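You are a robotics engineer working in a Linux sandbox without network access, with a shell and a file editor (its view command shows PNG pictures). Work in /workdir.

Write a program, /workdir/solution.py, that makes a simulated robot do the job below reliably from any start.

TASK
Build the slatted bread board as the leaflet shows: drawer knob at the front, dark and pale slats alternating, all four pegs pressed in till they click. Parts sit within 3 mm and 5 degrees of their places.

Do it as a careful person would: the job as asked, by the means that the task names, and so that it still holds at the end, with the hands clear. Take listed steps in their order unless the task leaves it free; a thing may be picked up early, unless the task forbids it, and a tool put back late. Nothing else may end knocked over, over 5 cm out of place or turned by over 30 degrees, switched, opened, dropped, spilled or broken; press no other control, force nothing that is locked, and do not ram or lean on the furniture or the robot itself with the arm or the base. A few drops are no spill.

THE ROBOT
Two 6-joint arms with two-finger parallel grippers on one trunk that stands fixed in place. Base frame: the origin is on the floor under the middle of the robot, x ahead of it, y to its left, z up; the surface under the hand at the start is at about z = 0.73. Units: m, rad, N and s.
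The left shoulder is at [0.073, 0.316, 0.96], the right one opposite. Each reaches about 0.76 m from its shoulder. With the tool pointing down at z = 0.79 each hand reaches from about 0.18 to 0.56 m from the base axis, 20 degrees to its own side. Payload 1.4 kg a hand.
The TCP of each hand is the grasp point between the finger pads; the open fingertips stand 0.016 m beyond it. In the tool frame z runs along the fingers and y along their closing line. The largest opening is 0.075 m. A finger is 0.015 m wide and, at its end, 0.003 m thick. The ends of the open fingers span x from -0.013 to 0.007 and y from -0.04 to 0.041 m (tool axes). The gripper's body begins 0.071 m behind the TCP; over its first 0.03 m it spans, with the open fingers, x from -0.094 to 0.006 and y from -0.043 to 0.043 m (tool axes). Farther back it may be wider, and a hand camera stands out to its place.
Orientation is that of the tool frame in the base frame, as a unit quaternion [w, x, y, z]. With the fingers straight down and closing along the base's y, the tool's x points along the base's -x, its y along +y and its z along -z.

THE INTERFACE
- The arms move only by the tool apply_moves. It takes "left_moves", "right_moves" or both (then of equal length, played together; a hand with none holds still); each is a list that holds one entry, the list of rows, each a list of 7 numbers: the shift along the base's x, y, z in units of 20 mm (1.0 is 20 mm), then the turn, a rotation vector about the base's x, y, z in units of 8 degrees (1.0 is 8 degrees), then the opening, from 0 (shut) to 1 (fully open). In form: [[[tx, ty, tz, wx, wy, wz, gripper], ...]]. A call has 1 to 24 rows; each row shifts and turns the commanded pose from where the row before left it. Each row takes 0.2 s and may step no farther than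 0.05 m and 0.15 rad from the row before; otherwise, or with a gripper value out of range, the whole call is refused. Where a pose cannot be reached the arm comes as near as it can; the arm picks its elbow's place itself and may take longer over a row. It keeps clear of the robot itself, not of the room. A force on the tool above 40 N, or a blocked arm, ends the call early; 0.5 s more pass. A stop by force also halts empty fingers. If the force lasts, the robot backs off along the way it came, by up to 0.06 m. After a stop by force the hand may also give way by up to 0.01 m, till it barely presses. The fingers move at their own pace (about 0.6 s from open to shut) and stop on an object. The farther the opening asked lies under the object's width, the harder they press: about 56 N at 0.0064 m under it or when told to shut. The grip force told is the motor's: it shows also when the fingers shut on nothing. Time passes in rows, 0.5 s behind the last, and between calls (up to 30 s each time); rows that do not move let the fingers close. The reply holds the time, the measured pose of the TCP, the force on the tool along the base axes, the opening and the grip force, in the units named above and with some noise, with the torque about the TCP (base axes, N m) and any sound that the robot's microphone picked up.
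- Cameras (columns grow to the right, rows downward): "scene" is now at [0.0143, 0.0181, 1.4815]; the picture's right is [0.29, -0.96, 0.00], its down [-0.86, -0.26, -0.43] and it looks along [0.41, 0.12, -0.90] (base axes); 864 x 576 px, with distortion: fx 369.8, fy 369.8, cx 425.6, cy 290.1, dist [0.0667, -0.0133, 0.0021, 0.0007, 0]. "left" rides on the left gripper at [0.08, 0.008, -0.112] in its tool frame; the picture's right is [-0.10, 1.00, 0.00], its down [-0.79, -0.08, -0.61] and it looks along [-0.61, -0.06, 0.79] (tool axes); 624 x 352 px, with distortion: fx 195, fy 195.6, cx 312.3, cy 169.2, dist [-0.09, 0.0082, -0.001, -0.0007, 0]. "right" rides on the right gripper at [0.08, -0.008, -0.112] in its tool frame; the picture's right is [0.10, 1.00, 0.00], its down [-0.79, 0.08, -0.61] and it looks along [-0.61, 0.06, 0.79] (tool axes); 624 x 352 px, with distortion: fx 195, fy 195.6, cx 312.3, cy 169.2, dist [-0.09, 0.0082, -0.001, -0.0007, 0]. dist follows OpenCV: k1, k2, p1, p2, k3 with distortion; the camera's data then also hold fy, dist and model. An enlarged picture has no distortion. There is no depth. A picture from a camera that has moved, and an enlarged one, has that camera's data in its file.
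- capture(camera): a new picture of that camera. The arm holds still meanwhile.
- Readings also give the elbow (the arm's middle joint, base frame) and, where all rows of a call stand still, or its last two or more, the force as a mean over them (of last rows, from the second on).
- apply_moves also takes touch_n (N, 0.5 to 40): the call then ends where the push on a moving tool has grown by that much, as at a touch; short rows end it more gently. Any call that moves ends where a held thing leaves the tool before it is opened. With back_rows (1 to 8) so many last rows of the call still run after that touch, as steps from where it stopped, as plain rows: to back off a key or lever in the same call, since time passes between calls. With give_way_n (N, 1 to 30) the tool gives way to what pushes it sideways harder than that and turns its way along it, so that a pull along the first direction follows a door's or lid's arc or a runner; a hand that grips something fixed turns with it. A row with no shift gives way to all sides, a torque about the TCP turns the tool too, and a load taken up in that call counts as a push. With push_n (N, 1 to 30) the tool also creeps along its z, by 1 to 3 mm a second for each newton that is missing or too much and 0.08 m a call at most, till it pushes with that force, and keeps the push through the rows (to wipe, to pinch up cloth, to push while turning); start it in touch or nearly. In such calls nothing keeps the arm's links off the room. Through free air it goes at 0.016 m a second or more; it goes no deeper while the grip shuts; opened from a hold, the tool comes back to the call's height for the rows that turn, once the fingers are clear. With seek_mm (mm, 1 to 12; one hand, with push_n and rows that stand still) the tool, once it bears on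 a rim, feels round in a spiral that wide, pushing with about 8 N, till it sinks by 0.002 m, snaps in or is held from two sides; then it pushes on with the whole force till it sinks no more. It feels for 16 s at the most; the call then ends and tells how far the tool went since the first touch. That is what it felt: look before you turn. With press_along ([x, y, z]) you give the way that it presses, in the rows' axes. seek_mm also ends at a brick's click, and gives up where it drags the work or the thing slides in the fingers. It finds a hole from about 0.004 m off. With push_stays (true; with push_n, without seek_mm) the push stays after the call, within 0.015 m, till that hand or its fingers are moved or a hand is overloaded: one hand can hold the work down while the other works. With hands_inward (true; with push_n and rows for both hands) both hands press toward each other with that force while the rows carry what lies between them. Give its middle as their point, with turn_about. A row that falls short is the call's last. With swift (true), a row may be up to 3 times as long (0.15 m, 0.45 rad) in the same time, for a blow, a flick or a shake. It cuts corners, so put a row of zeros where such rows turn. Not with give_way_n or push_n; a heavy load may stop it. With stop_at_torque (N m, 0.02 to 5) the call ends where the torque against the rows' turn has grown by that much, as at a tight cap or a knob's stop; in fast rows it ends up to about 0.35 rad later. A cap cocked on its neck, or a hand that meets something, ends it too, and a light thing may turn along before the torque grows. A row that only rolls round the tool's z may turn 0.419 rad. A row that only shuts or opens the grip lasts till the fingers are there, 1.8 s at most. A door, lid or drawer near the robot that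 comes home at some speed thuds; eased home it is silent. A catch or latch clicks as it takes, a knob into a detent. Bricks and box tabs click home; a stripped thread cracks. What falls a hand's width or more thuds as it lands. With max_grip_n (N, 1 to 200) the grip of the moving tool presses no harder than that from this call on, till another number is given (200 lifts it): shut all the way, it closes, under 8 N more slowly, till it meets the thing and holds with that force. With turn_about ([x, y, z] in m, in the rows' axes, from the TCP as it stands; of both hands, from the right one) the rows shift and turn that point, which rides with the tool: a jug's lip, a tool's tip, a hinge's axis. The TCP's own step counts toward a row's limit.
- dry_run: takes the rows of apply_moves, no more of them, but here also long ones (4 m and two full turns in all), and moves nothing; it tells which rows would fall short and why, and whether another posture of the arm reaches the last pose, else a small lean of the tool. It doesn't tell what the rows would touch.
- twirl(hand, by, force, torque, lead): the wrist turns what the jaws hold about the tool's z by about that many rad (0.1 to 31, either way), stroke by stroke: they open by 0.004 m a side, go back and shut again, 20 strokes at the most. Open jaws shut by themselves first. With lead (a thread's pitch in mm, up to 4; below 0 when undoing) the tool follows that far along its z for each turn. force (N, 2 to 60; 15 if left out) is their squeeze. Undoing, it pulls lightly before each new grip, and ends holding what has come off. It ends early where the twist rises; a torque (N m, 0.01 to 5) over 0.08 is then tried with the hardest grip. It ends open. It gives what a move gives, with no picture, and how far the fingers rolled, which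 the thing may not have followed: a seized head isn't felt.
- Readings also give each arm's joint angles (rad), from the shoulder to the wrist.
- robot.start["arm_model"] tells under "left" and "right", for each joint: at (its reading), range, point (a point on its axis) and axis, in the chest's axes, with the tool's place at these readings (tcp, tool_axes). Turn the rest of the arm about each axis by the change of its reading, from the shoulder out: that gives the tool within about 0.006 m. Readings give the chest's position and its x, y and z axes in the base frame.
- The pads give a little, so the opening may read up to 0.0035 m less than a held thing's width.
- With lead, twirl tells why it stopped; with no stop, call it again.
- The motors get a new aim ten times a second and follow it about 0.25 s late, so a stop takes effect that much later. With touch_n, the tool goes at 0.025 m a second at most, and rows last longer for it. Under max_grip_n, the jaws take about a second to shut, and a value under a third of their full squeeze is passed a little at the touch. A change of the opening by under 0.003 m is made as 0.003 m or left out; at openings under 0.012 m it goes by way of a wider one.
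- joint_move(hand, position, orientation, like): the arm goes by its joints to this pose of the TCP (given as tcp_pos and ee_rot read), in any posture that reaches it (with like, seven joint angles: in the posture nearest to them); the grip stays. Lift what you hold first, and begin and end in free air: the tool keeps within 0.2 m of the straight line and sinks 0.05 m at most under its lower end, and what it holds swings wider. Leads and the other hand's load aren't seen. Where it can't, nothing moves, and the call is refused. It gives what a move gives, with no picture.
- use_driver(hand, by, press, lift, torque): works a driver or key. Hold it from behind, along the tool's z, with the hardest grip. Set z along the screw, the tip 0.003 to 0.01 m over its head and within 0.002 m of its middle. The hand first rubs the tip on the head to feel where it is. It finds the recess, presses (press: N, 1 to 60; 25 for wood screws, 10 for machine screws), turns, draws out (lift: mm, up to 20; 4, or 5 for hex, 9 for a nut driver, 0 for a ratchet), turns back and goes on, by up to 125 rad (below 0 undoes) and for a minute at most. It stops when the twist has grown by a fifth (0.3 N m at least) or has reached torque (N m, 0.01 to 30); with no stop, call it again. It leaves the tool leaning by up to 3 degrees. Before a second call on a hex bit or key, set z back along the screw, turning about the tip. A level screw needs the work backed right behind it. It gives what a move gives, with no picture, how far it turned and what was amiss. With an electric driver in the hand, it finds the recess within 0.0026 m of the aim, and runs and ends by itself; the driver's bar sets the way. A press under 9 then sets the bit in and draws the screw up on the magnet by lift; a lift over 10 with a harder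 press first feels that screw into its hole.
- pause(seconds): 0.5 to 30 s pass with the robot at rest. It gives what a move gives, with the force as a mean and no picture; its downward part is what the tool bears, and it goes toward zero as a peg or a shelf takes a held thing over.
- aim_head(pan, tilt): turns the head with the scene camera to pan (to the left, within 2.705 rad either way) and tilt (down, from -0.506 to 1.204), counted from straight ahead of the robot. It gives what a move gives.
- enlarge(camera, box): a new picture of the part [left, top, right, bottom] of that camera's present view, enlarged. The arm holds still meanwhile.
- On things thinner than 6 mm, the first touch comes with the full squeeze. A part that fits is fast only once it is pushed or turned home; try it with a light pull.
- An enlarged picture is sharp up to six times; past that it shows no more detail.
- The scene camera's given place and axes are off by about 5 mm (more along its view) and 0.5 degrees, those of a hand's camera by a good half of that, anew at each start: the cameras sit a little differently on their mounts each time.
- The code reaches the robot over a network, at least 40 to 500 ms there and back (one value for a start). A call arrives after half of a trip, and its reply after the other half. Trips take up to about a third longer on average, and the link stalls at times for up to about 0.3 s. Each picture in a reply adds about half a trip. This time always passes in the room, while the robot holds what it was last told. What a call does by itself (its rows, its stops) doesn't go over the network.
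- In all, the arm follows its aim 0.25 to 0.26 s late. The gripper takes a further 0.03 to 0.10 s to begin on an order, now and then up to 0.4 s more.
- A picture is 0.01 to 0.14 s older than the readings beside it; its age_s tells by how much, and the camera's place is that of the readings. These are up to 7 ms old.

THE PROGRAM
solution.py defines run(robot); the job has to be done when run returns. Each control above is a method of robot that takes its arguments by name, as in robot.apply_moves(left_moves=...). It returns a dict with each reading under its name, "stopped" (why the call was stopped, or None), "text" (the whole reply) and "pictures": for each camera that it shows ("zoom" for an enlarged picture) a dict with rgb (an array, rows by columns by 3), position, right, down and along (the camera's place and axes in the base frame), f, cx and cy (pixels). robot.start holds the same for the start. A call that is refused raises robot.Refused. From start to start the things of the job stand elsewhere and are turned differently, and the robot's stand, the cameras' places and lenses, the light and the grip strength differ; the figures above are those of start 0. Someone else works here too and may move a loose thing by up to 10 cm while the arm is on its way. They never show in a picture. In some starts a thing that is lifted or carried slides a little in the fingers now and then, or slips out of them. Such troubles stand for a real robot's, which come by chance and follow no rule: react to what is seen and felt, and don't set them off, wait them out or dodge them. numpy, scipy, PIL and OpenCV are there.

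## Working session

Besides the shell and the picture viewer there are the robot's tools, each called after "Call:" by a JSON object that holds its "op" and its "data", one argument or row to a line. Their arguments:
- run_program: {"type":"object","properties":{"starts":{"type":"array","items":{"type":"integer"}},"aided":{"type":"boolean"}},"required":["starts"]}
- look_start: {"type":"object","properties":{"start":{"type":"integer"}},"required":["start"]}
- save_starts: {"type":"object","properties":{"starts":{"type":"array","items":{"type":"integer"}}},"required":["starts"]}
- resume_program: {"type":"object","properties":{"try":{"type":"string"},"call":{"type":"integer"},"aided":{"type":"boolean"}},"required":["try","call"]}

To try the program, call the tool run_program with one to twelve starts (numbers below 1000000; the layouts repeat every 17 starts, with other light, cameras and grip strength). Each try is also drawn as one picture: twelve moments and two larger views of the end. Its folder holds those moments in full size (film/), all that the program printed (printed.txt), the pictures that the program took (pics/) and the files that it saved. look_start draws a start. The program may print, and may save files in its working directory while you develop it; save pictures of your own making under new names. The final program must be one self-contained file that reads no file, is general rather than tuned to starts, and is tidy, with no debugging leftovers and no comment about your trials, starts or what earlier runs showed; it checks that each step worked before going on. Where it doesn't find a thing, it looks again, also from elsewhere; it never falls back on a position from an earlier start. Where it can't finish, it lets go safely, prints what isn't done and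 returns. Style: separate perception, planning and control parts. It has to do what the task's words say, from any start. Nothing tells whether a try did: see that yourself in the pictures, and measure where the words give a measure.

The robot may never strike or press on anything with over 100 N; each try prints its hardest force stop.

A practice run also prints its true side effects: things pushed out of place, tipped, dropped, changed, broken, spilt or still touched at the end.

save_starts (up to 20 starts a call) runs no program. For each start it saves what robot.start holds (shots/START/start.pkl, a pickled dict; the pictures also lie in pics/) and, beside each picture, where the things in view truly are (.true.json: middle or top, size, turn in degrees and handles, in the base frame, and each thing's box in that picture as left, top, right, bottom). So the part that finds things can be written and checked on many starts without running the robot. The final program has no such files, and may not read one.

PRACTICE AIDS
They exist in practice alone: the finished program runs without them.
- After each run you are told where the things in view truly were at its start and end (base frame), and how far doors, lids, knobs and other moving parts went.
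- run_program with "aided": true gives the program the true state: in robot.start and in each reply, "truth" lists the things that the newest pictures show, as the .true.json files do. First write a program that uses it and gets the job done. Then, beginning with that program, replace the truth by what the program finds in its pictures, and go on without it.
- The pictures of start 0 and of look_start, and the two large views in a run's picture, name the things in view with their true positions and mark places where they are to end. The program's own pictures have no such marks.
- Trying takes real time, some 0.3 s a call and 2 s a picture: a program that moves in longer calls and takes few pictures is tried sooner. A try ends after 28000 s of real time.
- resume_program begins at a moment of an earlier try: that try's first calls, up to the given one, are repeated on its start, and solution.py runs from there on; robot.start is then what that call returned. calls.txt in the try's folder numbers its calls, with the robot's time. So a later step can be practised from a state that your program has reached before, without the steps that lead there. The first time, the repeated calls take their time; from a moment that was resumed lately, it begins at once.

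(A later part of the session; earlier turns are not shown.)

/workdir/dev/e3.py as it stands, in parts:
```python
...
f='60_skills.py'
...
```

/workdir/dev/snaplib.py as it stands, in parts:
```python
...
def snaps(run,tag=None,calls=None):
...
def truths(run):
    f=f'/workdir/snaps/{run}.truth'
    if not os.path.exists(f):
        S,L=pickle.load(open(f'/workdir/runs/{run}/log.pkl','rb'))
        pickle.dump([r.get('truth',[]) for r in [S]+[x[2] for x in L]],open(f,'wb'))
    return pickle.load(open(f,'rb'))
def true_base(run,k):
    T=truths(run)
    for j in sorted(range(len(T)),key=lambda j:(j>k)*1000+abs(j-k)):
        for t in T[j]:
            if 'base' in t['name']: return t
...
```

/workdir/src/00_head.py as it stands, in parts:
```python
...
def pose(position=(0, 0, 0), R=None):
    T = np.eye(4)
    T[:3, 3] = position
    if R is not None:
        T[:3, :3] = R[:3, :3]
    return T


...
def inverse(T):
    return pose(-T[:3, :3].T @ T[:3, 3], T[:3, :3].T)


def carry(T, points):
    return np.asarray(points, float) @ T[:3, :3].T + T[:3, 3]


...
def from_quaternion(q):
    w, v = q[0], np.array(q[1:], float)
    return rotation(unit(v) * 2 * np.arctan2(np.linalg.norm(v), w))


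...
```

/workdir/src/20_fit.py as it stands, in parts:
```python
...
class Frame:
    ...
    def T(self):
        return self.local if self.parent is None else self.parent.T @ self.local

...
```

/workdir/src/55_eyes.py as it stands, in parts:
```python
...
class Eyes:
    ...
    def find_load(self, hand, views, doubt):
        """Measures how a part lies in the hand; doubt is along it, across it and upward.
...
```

```bash
cd /workdir/dev && cat > t93.py <<'E'
from snaplib import *
run=sys.argv[1]; S,L=pickle.load(open(f'/workdir/runs/{run}/log.pkl','rb'))
notes=open(f'/workdir/runs/{run}/notes.txt').read().split('\n'); keep=[]
A=[int(l.split()[0]) for l in notes if ' aimed ' in l]; H=[int(l.split()[0]) for l in notes if ' held ' in l]
want={}
for ka in A:
    hs=[h for h in H if h<=ka][-2:]; want[hs[1]]=ka; want[hs[0]]=None
def true(k,s,part):
    t=min([t for t in truths(run)[k] if 'slat' in t['name']],key=lambda t:np.linalg.norm(t['centre']-part.centre)); B=true_base(run,k)
    return (np.array(t['centre'])-np.r_[B['centre'][:2],0.73])@s.table.base.T[:3,:3]*1e3
for s in snaps(run,'find_load',list(want)):
    hand=s.args[0]; part=hand.load
    if part.kind not in('dark','pale'): continue
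    base=s.table.base.T; f=lambda T:carry(inverse(base)@T@part.local,(0,0,0.006))*1e3
    e0=true(s.k,s,part)-f(hand.frame.T); s.eyes.find_load(*s.args); e1=true(s.k,s,part)-f(hand.frame.T); ka=want[s.k]; e2=np.zeros(3)
    if ka and ka>s.k:
        r=L[ka-1][2]; rd=pose(r[hand.side+'_tcp_pos'],from_quaternion(r[hand.side+'_ee_rot'])); e2=true(ka,s,part)-f(hand.model.true(rd))
    elif ka: e2=e1
    side=np.sign((base[:3,:3].T@-hand.frame.T[:3,2])[1])
    print(run[-2:],s.k,'close' if ka else 'wide',int(round(f(hand.frame.T)[1]/26)),int(side),*np.r_[e0,e1,e2].round(1))
E
ls ../snaps/013_*.pkl | xargs -n1 basename | sed 's/.pkl//' | xargs -P2 -n1 python t93.py > ../tmp/o0 2>&1; python - <<'E'
import numpy as np
np.set_printoptions(precision=1,suppress=True,linewidth=200)
R=[l.split() for l in open('/workdir/tmp/o0') if 'close' in l or 'wide' in l]
for sd in ('-1','1'):
 for y in range(3,-4,-1):
  for c in ('wide','close'):
    v=np.array([[float(x) for x in r[5:]] for r in R if r[2]==c and int(r[3])==y and r[4]==sd]).reshape(-1,9); v=v[np.abs(v).max(1)<10]
    if len(v)>2: print(sd,y,c[0],len(v),'before',v.mean(0)[:3],'after',v.mean(0)[3:6],v.std(0)[3:6],*(('aimed',v.mean(0)[6:],'moved',(v[:,6:]-v[:,3:6]).mean(0),(v[:,6:]-v[:,3:6]).std(0)) if c=='close' else ()))
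E
```

```text
-1 3 w 16 before [-0.8 -1.3  2.9] after [-0.4 -1.4  2. ] [1.1 0.9 1.3]
-1 3 c 16 before [-0.5 -1.3  2.2] after [-0.5 -1.2  1.7] [0.7 0.9 0.8] aimed [-0.1 -1.8  1.7] moved [ 0.4 -0.5  0. ] [0.7 0.7 0.5]
-1 2 w 15 before [-0.8 -0.5 -0.1] after [-0.7 -0.5  0.4] [0.5 0.5 0.5]
-1 2 c 15 before [-0.6 -0.1  0.7] after [-0.6 -0.1  0.2] [0.4 0.6 0.5] aimed [-0.6  0.  -0.1] moved [ 0.   0.2 -0.3] [0.8 0.6 0.4]
-1 1 w 20 before [-0.6 -0.2  0.3] after [-0.4 -0.2 -0.1] [0.5 0.6 0.7]
-1 1 c 20 before [-0.3 -0.1  0.1] after [-0.3 -0.1 -0.3] [0.4 0.7 0.7] aimed [-0.6  0.  -0.5] moved [-0.3  0.1 -0.2] [0.8 0.7 0.6]
-1 0 w 7 before [-0.2 -0.6  0.6] after [-0.4 -0.5  0.5] [0.5 0.6 0.5]
-1 0 c 7 before [-0.4 -0.5  0.4] after [-0.5 -0.4  0.2] [0.4 0.8 0.5] aimed [-1.   0.2  0.2] moved [-0.5  0.6 -0. ] [0.8 0.4 0.4]
-1 -1 w 8 before [-0.7 -0.4  0.5] after [-0.6 -0.4  0.4] [0.6 0.6 0.5]
-1 -1 c 8 before [-0.5 -0.1  0.5] after [-0.6 -0.1  0.1] [0.5 0.4 0.6] aimed [-1.   0.1 -0.4] moved [-0.4  0.2 -0.4] [0.7 0.9 0.7]
-1 -2 w 11 before [-0.2 -0.3 -0.1] after [-0.4 -0.3  0. ] [0.8 0.7 1.1]
-1 -2 c 11 before [-0.3 -0.2  0.4] after [-0.4 -0.3  0.4] [0.7 0.5 0.8] aimed [-0.8 -0.   0.5] moved [-0.3  0.3  0.1] [0.8 0.8 0.5]
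-1 -3 w 7 before [-0.6 -0.1 -0. ] after [-0.5 -0.1 -0.1] [0.5 0.4 1. ]
-1 -3 c 7 before [-0.6 -0.3  0.3] after [-0.6 -0.2  0.4] [0.5 0.4 0.6] aimed [-0.3 -0.2  0.3] moved [ 0.2  0.  -0.1] [0.5 0.8 0.4]
1 0 w 3 before [-0.9  0.   1.1] after [-0.7 -0.1  0.3] [0.3 0.5 0.3]
1 0 c 3 before [-0.8 -0.3  0.2] after [-0.8 -0.4 -0. ] [0.3 0.8 0.3] aimed [-0.8  0.4  0.2] moved [-0.   0.8  0.3] [0.2 0.1 0.4]
1 -1 w 5 before [-0.2  0.2 -0.4] after [-0.2  0.3 -0.1] [0.5 0.4 0.4]
1 -1 c 5 before [-0.2  0.6  0.5] after [-0.4  0.4  0.4] [0.4 0.3 0.4] aimed [-0.5  0.5  0.4] moved [-0.2  0.1 -0. ] [0.5 0.7 0.3]
1 -2 w 4 before [-0.4  0.3  0.2] after [-0.9  0.3 -0.1] [0.3 0.2 0.2]
1 -2 c 4 before [-0.5  0.3  0.5] after [-0.6  0.2  0.4] [0.3 0.3 0.1] aimed [-1.2  1.2  0.3] moved [-0.6  1.  -0.1] [0.8 0.4 0.4]
1 -3 w 6 before [-0.6  0.4  0.5] after [-0.3  0.2  0.1] [0.8 0.5 0.3]
1 -3 c 6 before [-0.3  0.5  0.2] after [-0.4  0.5 -0.1] [0.7 0.4 0.3] aimed [-0.5  1.  -0.5] moved [-0.1  0.4 -0.4] [0.5 0.3 0.5]
```

```bash
cd /workdir; ls; wc -l src/*; cat build.sh; cat src/00_head.py
```

```text
bak
build.sh
dev
pics
runs
shots
snaps
solution.py
src
start0
tmp
   106 src/00_head.py
   174 src/10_shapes.py
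   343 src/20_fit.py
   329 src/25_find.py
    73 src/27_table.py
   132 src/30_arm.py
   389 src/40_plan.py
   163 src/50_control.py
   315 src/55_eyes.py
   489 src/60_skills.py
   263 src/70_job.py
  2776 total
#!/bin/bash
# usage: build.sh [dev [extra.py]]
cd /workdir; cat src/*.py > solution.py
if [ "$1" = dev ]; then cat dev/tail.py $2 >> solution.py; fi
python3 -c "compile(open('/workdir/solution.py').read(),'s','exec')"
"""Builds the slatted bread board with two arms.

Perception fits edge models of the kit to enlarged pictures, planning picks
reachable and collision-free grasps, control moves the soft arms in closed
loop, and the job at the end ties them together step by step.
"""
import itertools
import re
from collections import namedtuple

import cv2
import numpy as np
from scipy.ndimage import gaussian_filter1d
from scipy.spatial import ConvexHull

MM = 1e-3
DEG = np.pi / 180
TABLE_Z = 0.73
UP = np.array([0.0, 0.0, 1.0])


class Setback(Exception):
    """A step didn't go as planned."""


# ---------------------------------------------------------------------------
# Geometry
# ---------------------------------------------------------------------------

def rotation(vector):
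    return cv2.Rodrigues(np.array(vector, float))[0]


def rotvec(R):
    return cv2.Rodrigues(np.ascontiguousarray(R[:3, :3]))[0].ravel()


def unit(v):
    v = np.asarray(v, float)
    return v / np.maximum(np.linalg.norm(v, axis=-1, keepdims=True), 1e-12)


def pose(position=(0, 0, 0), R=None):
    T = np.eye(4)
    T[:3, 3] = position
    if R is not None:
        T[:3, :3] = R[:3, :3]
    return T


def flat_pose(x, y, z, yaw=0.0):
    return pose((x, y, z), rotation((0, 0, yaw)))


def turn(x=0.0, y=0.0, z=0.0):
    return pose(R=rotation((x, y, z)))


def inverse(T):
    return pose(-T[:3, :3].T @ T[:3, 3], T[:3, :3].T)


def carry(T, points):
    return np.asarray(points, float) @ T[:3, :3].T + T[:3, 3]


def nudge(six):
    return pose(six[:3], rotation(six[3:]))


def offset(A, B):
    """Shift and turn that lead from pose A to pose B, in A's axes."""
    D = inverse(A) @ B
    return np.r_[D[:3, 3], rotvec(D)]


def shifted(T, shift):
    return pose(shift) @ T


def yaw_of(T):
    return np.arctan2(T[1, 0] - T[0, 1], T[0, 0] + T[1, 1])


def angle_between(a, b):
    return np.arccos(np.clip(unit(a) @ unit(b), -1, 1))


def aligning(a, b):
    """The smallest rotation that takes direction a to direction b."""
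    axis = np.cross(a, b)
    if np.linalg.norm(axis) < 1e-9:
        axis = np.cross(a, (0.6, 0.8, 0.1))
    return rotation(unit(axis) * angle_between(a, b))


def from_quaternion(q):
    w, v = q[0], np.array(q[1:], float)
    return rotation(unit(v) * 2 * np.arctan2(np.linalg.norm(v), w))


def spread(shift, angle):
    """Standard deviations of a pose: mm and degrees, one or three of each."""
    return np.r_[np.broadcast_to(shift, 3) * MM, np.broadcast_to(angle, 3) * DEG]
```

```bash
cd /workdir; cat src/60_skills.py
```

```text
# ---------------------------------------------------------------------------
# Control: taking, fitting, sliding and pressing parts
# ---------------------------------------------------------------------------

PARKING = {"left": (0.45, -0.5, 1.45, 1.25, 0, 0), "right": (0, -0.5, 1.45, 1.25, 0, 0)}
TOOL_DOWN = turn(y=np.pi)
DOWNWARD = np.r_[-UP, 0, 0, 0]
CARRIED = spread((0.4, 0.3, 0.8), (0.4, 0.9, 0.4))
PRESSES = (12, 17, 20, 20, 22, 22, 24, 24, 26, 26, 26, 26)  # N
# Where a peg feels for the rail's hole under the keeper, along the base's x and y
PECKS = np.array([(0.3, 0), (0.3, 0), (1.7, 0), (-1.1, 0), (0.3, 1.3), (0.3, -1.3), (0.3, 0), (3, 0), (-2.5, 0),
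                  (1.5, 1.2), (-1, -1.2), (1.5, -1.2), (-1, 1.2), (4.5, 0), (-4, 0)]) * MM
POISE, PEG_PLAY = 4.5 * MM, 0.5 * MM

# A gate is a rim that a part has to pass, with the way through it and the height under which
# the part is through (both heights in mm over its seat). Each stage gives the place of the
# part's lowest corner (mm across, along and over the rim), how far the part is tipped toward
# that corner (degrees along and across) and how far it is swung about its middle. The corner
# goes in first and slides up to the walls, which then guide the rest.
Gate = namedtuple("Gate", "rim stages through")
END_FIRST = [(0, -2.5, 2, 2.5, 0, 0), (0, -2.5, -6, 2.5, 0, 0), (0, 2.5, -6, 2.5, 0, 0),
             (0, 2.5, -7, 0, 0, 0), (0, 0.5, -11, 0, 0, 0)]
SIDE_FIRST = [(-3, -4, 3, 4, 0, 0), (-3, -4, -7, 4, 0, 0), (-3, 5, -7, 4, 0, 0),
              (-3, 5, -8, 0, 0, 0), (-3, 1, -14, 0, 0, 0)]
CORNER_FIRST = [(-2.5, -2.5, 1.5, 3, 16, 0), (-2.5, -2.5, -4, 3, 16, 0), (0, 4.5, -4.5, 3, 16, 0),
                (-2.5, 3.5, -4.5, 3, 16, 0), (-2.5, 2, -5, -0.7, 16, 0), (3.5, 2, -5.5, -0.5, 16, 0),
                (3.5, 2.5, -6.5, 0, 14, 1.2), (3.5, 2.5, -7, 0, 11, -1.2), (3, 2, -7.5, 0, 7, 1.2),
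                (3, 2, -8, 0, 3, -1.2), (1, 1, -9, 0, 0, 0), (0, 0, -13.5, 0, 0, 0)]
RIM_FIRST = [(-2.2, 0, 1.5, 0, 14, 0), (-2.2, 0, -3, 0, 14, 0), (3.5, 0, -3, 0, 14, 0),
             (3.5, 2, -3.5, 0, 12, 0), (3.5, -2, -4, 0, 9, 0), (2.5, 1.5, -4.5, 0, 5, 0),
             (1.5, -1, -5, 0, 2, 0), (0, 0, -7.5, 0, 0, 0)]


def straight(depth):
    return [(0, 0, 1.5, 0, 0, 0), (0, 0, -depth, 0, 0, 0)]


PEG_SET = 30
HOLD_OFF = 14 * MM
ONTO_DOWELS = Gate(DOWEL_HEIGHT, straight(DOWEL_HEIGHT + 1.5), 2.5)
INTO_NOTCHES = Gate(NOTCH_DEPTH, CORNER_FIRST, 2.3)
GATES = {
    "rail": [ONTO_DOWELS],
    "back": [Gate(RAIL_HEIGHT, END_FIRST, RAIL_HEIGHT - 6.5), ONTO_DOWELS],
    "drawer": [Gate(RAIL_HEIGHT, SIDE_FIRST, RAIL_HEIGHT - 8), Gate(0, straight(2), 4)],
    "dark": [INTO_NOTCHES],
    "pale": [INTO_NOTCHES],
    "keeper": [Gate(0, [(0, 0, 5, 0, 0, 0), (0, 0, 0, 0, 0, 0)], 7)],
}
THROUGH_KEEPER = Gate(KEEPER_TOP - PEG_SET, RIM_FIRST, KEEPER_TOP - PEG_SET - 3.8)
INTO_HOLDER = Gate(HOLDER_HEIGHT - 12, RIM_FIRST, HOLDER_HEIGHT - 12 - 3.8)

# One gate on a part's way, with the body that has the gate and the part's seat in that body's frame
Leg = namedtuple("Leg", "host seat gate")


def ends_of(part):
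    """The middles of the two ends of a part's underside, or a peg's tip, in its own frame."""
    if part.kind == "peg":
        return np.zeros((1, 3))
    low, high = part.shape.bounds
    along = np.abs(GRIPS[part.kind].site[:3, 1]) * (high - low) / 2
    return (low + high) / 2 * (1, 1, 0) + np.array([-along, along])


def miss_of(part, goal):
    """How far a part's ends are from their places at a goal, in the room's axes."""
    return carry(part.T, ends_of(part)) - carry(goal, ends_of(part))


class Skills:
    def __init__(self, hands, table, eyes, planner):
        self.hands, self.table, self.eyes, self.planner = hands, table, eyes, planner
        self.attempt = None

    def travel(self, hand, goal):
        hand.follow(self.planner.route(hand, goal))

    def park(self, hand):
        if not hand.parked:
            self.travel(hand, hand.model.true(hand.model.kinematics.forward(np.array(PARKING[hand.side]))))
            hand.parked = True

    def engage(self, hand):
        """Clears the other arm away, and trues this one up if that is still to do."""
        for other in self.hands:
            if other is not hand:
                self.park(other)
        if hand.calibrated:
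            return
        side = 1 if hand.side == "left" else -1
        x, y, _ = self.table.base.centre
        hand.opening = FULL_OPENING
        for shift, z, yaw in ((0.05, 0.87, 0), (0.1, 0.85, -50)):
            goal = flat_pose(min(x - 0.07, 0.42), y + side * shift, z, side * yaw * DEG) @ TOOL_DOWN
            while hand.model.room(goal) < 0.1:
                goal = shifted(goal, 0.01 * unit(hand.model.kinematics.foot - goal[:3, 3]) * (1, 1, 0))
            self.travel(hand, goal)
            self.eyes.look(hand)
            if not hand.calibrated and self.eyes.find_fingers(hand):
                hand.calibrated = True
                self.eyes.look(hand)

    def withdraw(self, hand):
        """From wherever a step was broken off: puts back what the hand holds, and parks it."""
        if hand.parked:
            return
        hand.relax()
        if not hand.load and hand.opening == 0 and hand.width > 3 * MM:
            hand.set_opening(min(hand.width + 6 * MM, FULL_OPENING))
        if hand.frame.T[2, 3] < TABLE_Z + 0.12:
            hand.play(paced([hand.aim, shifted(hand.aim, UP * 35 * MM)], 12 * MM))
        if hand.load:
            self.put_down(hand, self.planner.rest_for(hand))
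        self.park(hand)

    def release(self, hand):
        """The last resort: lowers the load onto whatever is under it, and lets go."""
        part = hand.load
        if not part:
            return
        others = [b for b in self.table.obstacles() if b is not part]
        points = carry(part.T, SKINS[part.kind])
        drop = (points[:, 2] - heights(others, points[:, :2])).min()
        hand.trace([shifted(hand.aim, UP * -max(drop, 0))])
        self.let_go(hand, None)

    def search(self, kind):
        """Looks over the table from above the mats and the board, till a loose part of a kind is found."""
        table = self.table
        places = [body.centre for body in table.of_kind("mat", "base")]
        for (x, y, _), heading in itertools.product(places, (70, -70)):
            T = flat_pose(min(x, 0.45), y, 0.9, heading * DEG) @ TOOL_DOWN
            hand = max(self.hands, key=lambda h: h.model.room(T))
            if hand.model.room(T) > 0:
                self.engage(hand)
                self.travel(hand, T)
                self.eyes.search(hand)
                if table.loose(kind):
                    return
        raise Setback("no %s was found" % kind)

    # -- taking -------------------------------------------------------------

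    def grip(self, move):
        """Looks at a part from above it, goes down round it and shuts the fingers."""
        hand, part, planner, eyes = move.hand, move.part, self.planner, self.eyes
        self.engage(hand)
        T = planner.rolled(part, move.grasp, move.roll)
        self.attempt = hand, T
        hand.opening = planner.opening_for(part, T, move.width) or move.width + LETTING_GO
        self.travel(hand, shifted(T, UP * HOVER))
        low = part.corners[:, 2].max() + 5 * MM - carry(T, (0, 0, TIP))[2]
        subject = part.chain()[-1]
        level = subject.kind == "peg" or np.abs(subject.T[2, :3]).max() > 0.9999
        for height, shift in ((low, 3), (0, 1)):
            view = eyes.look(hand)
            doubt = leeway(subject, shift, 0.6 * shift) if level else spread(shift, 0.5 * shift)
            if not eyes.find_part(hand, view, subject, doubt, () if level else eyes.tiles):
                part.misses += 1
                raise Setback("the %s isn't where it was" % part.kind)
            if height:
                eyes.mind_neighbours(hand, view)
            T = planner.rolled(part, move.grasp, move.roll)
            hand.go(shifted(T, UP * height), 12 * MM)
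        hand.settle(T, PADS[None, :3, 3], 1.2 * MM, 2)
        hand.set_opening(0.0)
        note("shut", hand.width / MM, offset(T, hand.frame.T) / spread(1, 1))
        if not -3.5 * MM < hand.width - move.width < 2.5 * MM:
            part.misses += 1
            raise Setback("the fingers missed the %s" % part.kind)
        part.misses = 0

    def take(self, move):
        hand, part = move.hand, move.part
        self.grip(move)
        part.ride_on(hand.frame)
        part.local = self.squared(part, move.grasp)
        hand.load, hand.load_width = part, move.width
        start = hand.aim
        free = shifted(start, UP * (32 if part.kind == "peg" else 10) * MM)
        hand.follow([[start, free], [free, shifted(start, UP * HOVER)]], 14 * MM)
        doubt = spread((2, 0.6, 1.2), (1 + abs(move.roll) / 3, 1.2, 0.6))
        self.eyes.find_load(hand, [self.eyes.look(hand)], doubt)

    @staticmethod
    def squared(part, grasp):
        """A part's pose in the hand once the pads have squared it up."""
        change = offset(PADS, part.local @ grasp @ PADS)
        if part.kind == "peg":
            change[3:] = 0
        return PADS @ nudge(change * (1, 0, 1, 0, 1, 0)) @ inverse(PADS) @ inverse(grasp)

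    # -- putting ------------------------------------------------------------

    def bring(self, hand, T, tolerance, tries):
        """Holds the load at a pose in free air."""
        part = hand.load
        hand.settle(T @ inverse(part.local), carry(part.local, ends_of(part)), tolerance, tries)

    def lead(self, hand, poses, step=3 * MM):
        hand.trace([T @ inverse(hand.load.local) for T in poses], step)

    def let_go(self, hand, parent):
        part = hand.load
        part.ride_on(parent)
        hand.load = None
        hand.set_opening(hand.load_width + LETTING_GO)
        rise = max(part.corners[:, 2].max() + 8 * MM - carry(hand.frame.T, (0, 0, TIP))[2], 15 * MM)
        hand.go(shifted(hand.aim, UP * rise), 10 * MM)
        return part

    def put_down(self, hand, rest):
        part = hand.load
        self.attempt = hand, rest @ inverse(part.local)
        if part.kind == "peg" and rest[2, 2] > 0.9:
            return self.put_in_holder(hand, rest)
        above = shifted(rest, UP * 22 * MM)
        self.travel(hand, above @ inverse(part.local))
        self.eyes.find_load(hand, [self.eyes.look(hand)], CARRIED)
        self.bring(hand, above, 1.5 * MM, 2)
        down = shifted(rest, UP * -2 * MM) @ inverse(part.local)
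        hand.play(paced([hand.aim, down], 5 * MM, ease=False), touch_n=10)
        self.let_go(hand, None).put(rest)

    def put_in_holder(self, hand, rest):
        holder = self.table.nearest("holder", rest[:3, 3])
        self.insert(hand, [Leg(holder, pose(UP * 12 * MM, inverse(holder.T) @ rest), INTO_HOLDER)])
        self.let_go(hand, None).put(rest)

    def put_in(self, hand, seat):
        """Fits the load to the board and lets go of it."""
        part, base = hand.load, self.table.base
        self.attempt = hand, base.T @ seat @ inverse(part.local)
        if part.kind == "peg":
            self.set_peg(hand, seat)
        else:
            self.insert(hand, [Leg(base, seat, gate) for gate in GATES[part.kind]])
        self.let_go(hand, base)
        part.local = seat.copy()
        if part.kind == "peg":
            self.eyes.find_depth(part, [self.eyes.look(hand, without=[part])], hand.bodies)

    def set_peg(self, hand, seat):
        """Leads a peg through the keeper, which lies loose and slides with it, into the rail."""
        keeper = self.table.nearest("keeper", (self.table.base.T @ seat)[:3, 3])
        over_hole = inverse(keeper.local) @ seat
        over_hole[:2, 3] = 0, np.sign(over_hole[1, 3]) * HOLE_Y * MM
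        leg = Leg(keeper, over_hole, THROUGH_KEEPER)
        keeper.trusted = False
        try:
            self.insert(hand, [leg], lambda: self.peck(hand, leg, seat))
        finally:
            keeper.trusted = True
        far_hole = carry(keeper.local, -over_hole[:3, 3] * (1, 1, 0))
        along = (seat[:3, 3] - far_hole) * np.sign(over_hole[1, 3])
        keeper.local = flat_pose(*seat[:2, 3], RAIL_TOP * MM, np.arctan2(-along[0], along[1])) @ pose(
            -over_hole[:3, 3] * (1, 1, 0))

    def peck(self, hand, leg, seat):
        """With a peg in the keeper's hole: draws that over the rail's, and dips till the peg sinks.

        The keeper shows where the peg is better than the peg does, since its height is known.
        """
        peg, keeper, goal = hand.load, leg.host, self.table.base.T @ seat
        axes, rail_top = self.table.base.T[:2, :2], (RAIL_TOP - PEG_SET) * MM
        pinned = any(abs(b.local[0, 3] - seat[0, 3]) < 10 * MM for b in self.table.board() if b.kind == "peg")
        aim, gaps, play = pose((*peg.T[:2, 3], goal[2, 3] + rail_top + POISE), goal), [], np.zeros(2)
        for aside in PECKS:
            self.bring(hand, aim, MM, 2)
            for _ in range(2):
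                from_above = self.sight(hand, keeper, True)[1:]
                gaps.append((keeper.T @ leg.seat - peg.T)[:2, 3])
                if np.linalg.norm(gaps[0]) > 7 * MM or np.linalg.norm(gaps[-1] - gaps[0]) > 4 * MM:
                    return False
                self.eyes.refit(hand, from_above, keeper)
                hole, before = (keeper.local @ leg.seat - seat)[:2, 3], peg.T[:2, 3]
                step = axes @ ((aside - hole - play) * (1, 0.3 if pinned else 1))
                note("peck", aside / MM, "hole", hole / MM, "gap", gaps[-1] / MM, "play", play / MM)
                if np.linalg.norm(step) < 0.7 * MM:
                    break
                aim[:2, 3] = before + step
                self.bring(hand, aim, 0.5 * MM, 3)
                play = play + (peg.T[:2, 3] - before) @ axes
                play *= PEG_PLAY / max(np.linalg.norm(play), PEG_PLAY)
            if self.dip(hand) and self.is_below(hand, goal, rail_top - 2 * MM):
                self.lead(hand, [pose((*peg.T[:2, 3], goal[2, 3] - MM), goal)])
                return True
            aim[2, 3] = np.clip(peg.T[2, 3] - goal[2, 3] - rail_top, -2.5 * MM, 2.5 * MM) + goal[2, 3] + rail_top + POISE
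        return False

    def dip(self, hand):
        """Lowers a peg in short steps for as long as it follows; harder pushes would swing it in the fingers."""
        heights = []
        for step in (4, 2.5, 2.5, 2.5):
            hand.trace([shifted(hand.aim, UP * -step * MM)], 2.5 * MM)
            heights.append(hand.load.T[2, 3])
            lag = heights[-1] - heights[0] + 2.2 * MM * (len(heights) - 1)
            note("dip", (hand.load.T[:3, 3] - self.table.base.T[:3, 3]) @ self.table.base.T[:3, :3] / MM, lag / MM, hand.reply[hand.side + "_wrist_force"])
            if lag > 1.6 * MM:
                return False
        return True

    def insert(self, hand, legs, finish=lambda: True):
        """Brings the load through its gates to its seat, with a fresh start if it bears on a rim."""
        part, first = hand.load, legs[0]
        for attempt in range(4):
            ways = [self.way_in(hand, leg, attempt if leg is first else 0) for leg in legs]
            self.line_up(hand, first, ways[0], attempt > 0)
            if all(self.pass_gate(hand, *pair, attempt) for pair in zip(legs, ways)) and finish():
                return
            height = miss_of(part, first.host.T @ first.seat)[:, 2].min()
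            hand.trace([shifted(hand.aim, UP * ((first.gate.rim + 17) * MM - height))], 6 * MM)
        raise Setback("the %s didn't go in" % part.kind)

    def way_in(self, hand, leg, attempt):
        """The load's poses at the stages of a gate, in the seat's frame.

        The end at the hand's camera goes first. Later attempts take another corner and a wider sweep.
        """
        part, grasp, goal = hand.load, inverse(hand.load.local), leg.host.T @ leg.seat
        stages = np.array(leg.gate.stages, float) * np.r_[np.full(2, 1.4 if attempt > 1 else 1), 1, 1, 1, 1]
        if part.kind == "peg":
            heading = np.arctan2(-grasp[0, 1], grasp[1, 1])
            corners = [(turn(z=heading + k * np.pi / 2), np.array([4 * MM, 0, 0]), 1, 1) for k in (0, 2, 1, 3)]
        else:
            axes = pose(R=GRIPS[part.kind].site)
            half = np.abs(carry(inverse(axes), part.shape.corners)).max(0)
            end = np.sign(carry(inverse(part.T @ axes), hand.camera.T[:3, 3])[1])
            corners = [(axes, half * (side, end, 0), side, end) for side in ((1, -1) if stages[0, 4] else (1,))]
        options = []
        for k, (axes, corner, side, end) in enumerate(corners):
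            way = np.array([axes @ pose(corner + np.array([side * across, end * along, leg.gate.rim + up]) * MM)
                            @ turn(x=-end * pitch * DEG) @ turn(y=side * roll * DEG) @ pose(-corner)
                            @ turn(z=swing * DEG) @ inverse(axes)
                            for across, along, up, pitch, roll, swing in stages])
            room = hand.model.room(goal @ np.array([shifted(way[0], UP * HOLD_OFF), *way]) @ grasp).min()
            fits = room > 0 and self.planner.clear(goal @ way[len(way) // 3] @ grasp, hand.load_width, [part])
            merit = min(room, 0.15) - 0.06 * (k > 1) - 0.03 * (goal @ way[0] @ grasp)[2, 2]
            options.append((fits and room > 0.05, fits, merit, way))
        options.sort(key=lambda option: option[:3], reverse=True)
        return options[attempt % max(sum(option[0] for option in options), 1)][-1]

    def line_up(self, hand, leg, way, again):
        """Holds the load over its first gate and measures both from there."""
        part = hand.load
        T = shifted(leg.host.T @ leg.seat @ way[0], UP * HOLD_OFF)
        if np.linalg.norm(offset(part.T, T)[:3]) < 40 * MM and miss_of(part, T)[:, 2].min() > -5 * MM and (
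                np.linalg.norm(offset(part.T, T)[3:]) < 35 * DEG):
            hand.go(T @ inverse(part.local), 15 * MM)
        else:
            self.travel(hand, T @ inverse(part.local))
        self.gauge(hand, self.sight(hand, leg.host, False), 6 * MM * (again and part.kind != "peg"))

    def sight(self, hand, host, close):
        """Measures what the load is to go into; gives the hand's picture and, if it is of use, the scene's."""
        part, base, eyes, box = hand.load, self.table.base, self.eyes, WIDE_VIEW
        if close:
            ends = carry(part.T, ends_of(part))
            near = ends[np.linalg.norm(ends - hand.camera.T[:3, 3], axis=1).argmin()]
            if part.kind == "drawer":
                near = near + part.T[:3, :3] @ (0, -0.08, 0)
            around = np.array(list(itertools.product((-0.02, 0.02), (-0.02, 0.02), (-0.015, 0.015))))
            box = eyes.close_box(hand, np.vstack([near + around, hand.frame.T[:3, 3]]))
        view, found = eyes.look(hand, box), True
        if host is base or (base in host.chain() and not close):
            found = eyes.find_part(hand, view, base, leeway(base, 0.7, 0.15) if close else leeway(base, 2, 0.5))
        from_above = eyes.second_view(hand)
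        if not (found or from_above):
            raise Setback("the base isn't where it was")
        if host is not base and not any(eyes.find_part(hand, view, host, leeway(host, *doubt))
                                        for doubt in ((2, 0.5), (6, 2.5))):
            raise Setback("the %s isn't where it was" % host.kind)
        return [view] + from_above

    def gauge(self, hand, views, slid=0.0):
        """Measures the load, which may have slid along itself."""
        kind = hand.load.kind
        if not self.eyes.find_load(hand, views, CARRIED * (2 if kind == "peg" else 1) + (slid, 0, 0, 0, 0, 0)):
            raise Setback("the %s has shifted in the fingers" % kind)

    def pass_gate(self, hand, leg, way, attempt):
        """Leads the load through a gate; at a plain one it also feels about for the opening."""
        part, (host, seat, gate) = hand.load, leg
        self.bring(hand, shifted(host.T @ seat @ way[0], UP * 2.5 * MM), 1.2 * MM, 2)
        self.gauge(hand, self.sight(hand, host, True))
        way = host.T @ seat @ way
        self.bring(hand, way[0], 0.6 * MM, 3)
        note("aimed", miss_of(part, way[0]) / MM)
        self.lead(hand, way[1:], 2.5 * MM)
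        through = (gate.through + 0.3 * attempt) * MM
        if self.is_below(hand, host.T @ seat, through):
            return True
        if len(way) > 2 or not gate.rim:
            return False
        touching = shifted(way[0], UP * -4.5 * MM)
        middle = carry(touching, ends_of(part)).mean(0)
        self.lead(hand, [pose(middle + radius * np.array([np.cos(a), np.sin(a), 0]))
                         @ turn(z=radius / 0.15 * np.sin(2.5 * a)) @ pose(-middle) @ touching
                         for a, radius in zip(np.arange(36) * np.pi / 3, np.linspace(1.5, 4.5, 36) * MM)]
                  + [touching, way[-1]], 5 * MM)
        return self.is_below(hand, host.T @ seat, through)

    def is_below(self, hand, goal, height):
        """Whether the load is seen to have sunk to some height over a goal.

        The soft arm's readings hide much of a blockage, and a bar pivots between the pads:
        so it is judged by a picture, and near the grip.
        """
        part = hand.load
        note("felt", miss_of(part, goal) / MM)
        self.eyes.look(hand, bent=True)
        points = np.zeros((1, 3))
        if part.kind != "peg":
            along, gripped = GRIPS[part.kind].site[:3, 1], (inverse(part.local) @ PADS)[:3, 3]
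            points = np.array([gripped - 0.04 * along, gripped + 0.04 * along, points[0]])
        miss = carry(part.T, points) - carry(goal, points)
        note("gate", height / MM, miss / MM)
        return miss[:, 2].max() < height and np.linalg.norm(miss[:, :2], axis=1).max() < 8 * MM

    # -- sliding and pressing -------------------------------------------------

    def slide(self, move, body, goal, tolerance):
        """Grips a part and slides the body that it belongs to over what it rests on.

        The soft arm is led by the pull that the step before took, but never leans on the body.
        """
        hand, kinematics, pads = move.hand, move.hand.model.kinematics, PADS[:3, 3]
        self.grip(move)
        level, hold = body.T[2, 3], inverse(body.T) @ hand.frame.T
        gripped, way = carry(hold, pads) * (1, 1, 0), offset(body.T, goal)
        for _ in range(int(np.linalg.norm(way[:2]) / (12 * MM) + abs(way[5]) / (5 * DEG)) + 14):
            pull = kinematics.wrench(hand.frame.T, hand.aim, pads)
            note("slid", way / spread(1, 1), pull[:3], pull[3:] * 10, hand.reply[hand.side + "_wrist_force"])
            if np.linalg.norm(way[:2]) + 0.1 * abs(way[5]) < tolerance:
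                break
            if np.abs(offset(hand.frame.T, hand.aim)[3:]).max() > 22 * DEG:
                raise Setback("the %s doesn't slide" % body.kind)
            pull[2] = -1.5
            share = 1 / max(np.linalg.norm(way[:2]) / (12 * MM) + abs(way[5]) / (5 * DEG), 1)
            hand.trace([kinematics.aim_for(between(body.T, goal, share) @ hold, pull, pads)], 6 * MM)
            x, y, _ = carry(hand.frame.T, pads)
            body.put(flat_pose(x, y, level, yaw_of(hand.frame.T @ inverse(hold))) @ pose(-gripped))
            way = offset(body.T, goal)
        hand.trace([shifted(body.T @ hold, UP * -MM)])
        hand.set_opening(move.width + 2 * LETTING_GO)
        hand.go(shifted(hand.aim, UP * HOVER), 15 * MM)

    def press(self, peg):
        """Presses a peg's head with the shut fingertips till it clicks; tells if it did.

        A peg that leans jams, so the fingertips are watched and steered to stay over its hole.
        """
        base, eyes = self.table.base, self.eyes
        peg.local[2, 3] = PEG_SET * MM
        hand, T = self.planner.press_for(peg)
        self.attempt, hold = (hand, T), inverse(peg.T) @ T
        self.engage(hand)
        hand.opening = 0.0
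        self.travel(hand, shifted(T, UP * 25 * MM))
        for height in (11 * MM, 6 * MM):
            eyes.find_part(hand, eyes.look(hand, without=[peg]), base, leeway(base, 2, 0.5))
            hand.settle(shifted(peg.T @ hold, UP * height), FINGERTIP[None], 0.8 * MM, 3)
        T, aside, depth = peg.T @ hold, np.zeros(2), PEG_SET * MM
        head = carry(T, FINGERTIP)
        note("press", hand.side, hand.model.kinematics.joints(T))
        hand.play([hand.aim] * 12, push_n=4, press_along=[0, 0, -1])
        for force in PRESSES:
            felt = carry(hand.frame.T, FINGERTIP) - head
            eyes.look(hand, without=[peg], bent=True)
            seen = carry(hand.frame.T, FINGERTIP) - head
            note("pressing", force, "felt", felt / MM, "seen", seen / MM, "aside", aside / MM, hand.reply[hand.side + "_wrist_force"])
            if np.linalg.norm(seen[:2]) > 8 * MM:
                break
            aside, depth = np.clip(aside - 1.5 * seen[:2], -12 * MM, 12 * MM), PEG_SET * MM + seen[2]
            touching = shifted(T, (*aside, felt[2]))
            hand.trace([hand.model.kinematics.aim_for(touching, force * DOWNWARD, FINGERTIP)], 4 * MM)
            if hand.heard_click():
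                depth = PEG_Z * MM
                break
        hand.relax()
        hand.go(shifted(hand.aim, UP * 25 * MM), 10 * MM)
        peg.local[2, 3] = depth
        if depth < (PEG_Z + 1) * MM:
            return True
        hand.mishaps.append(T)
        return False
```

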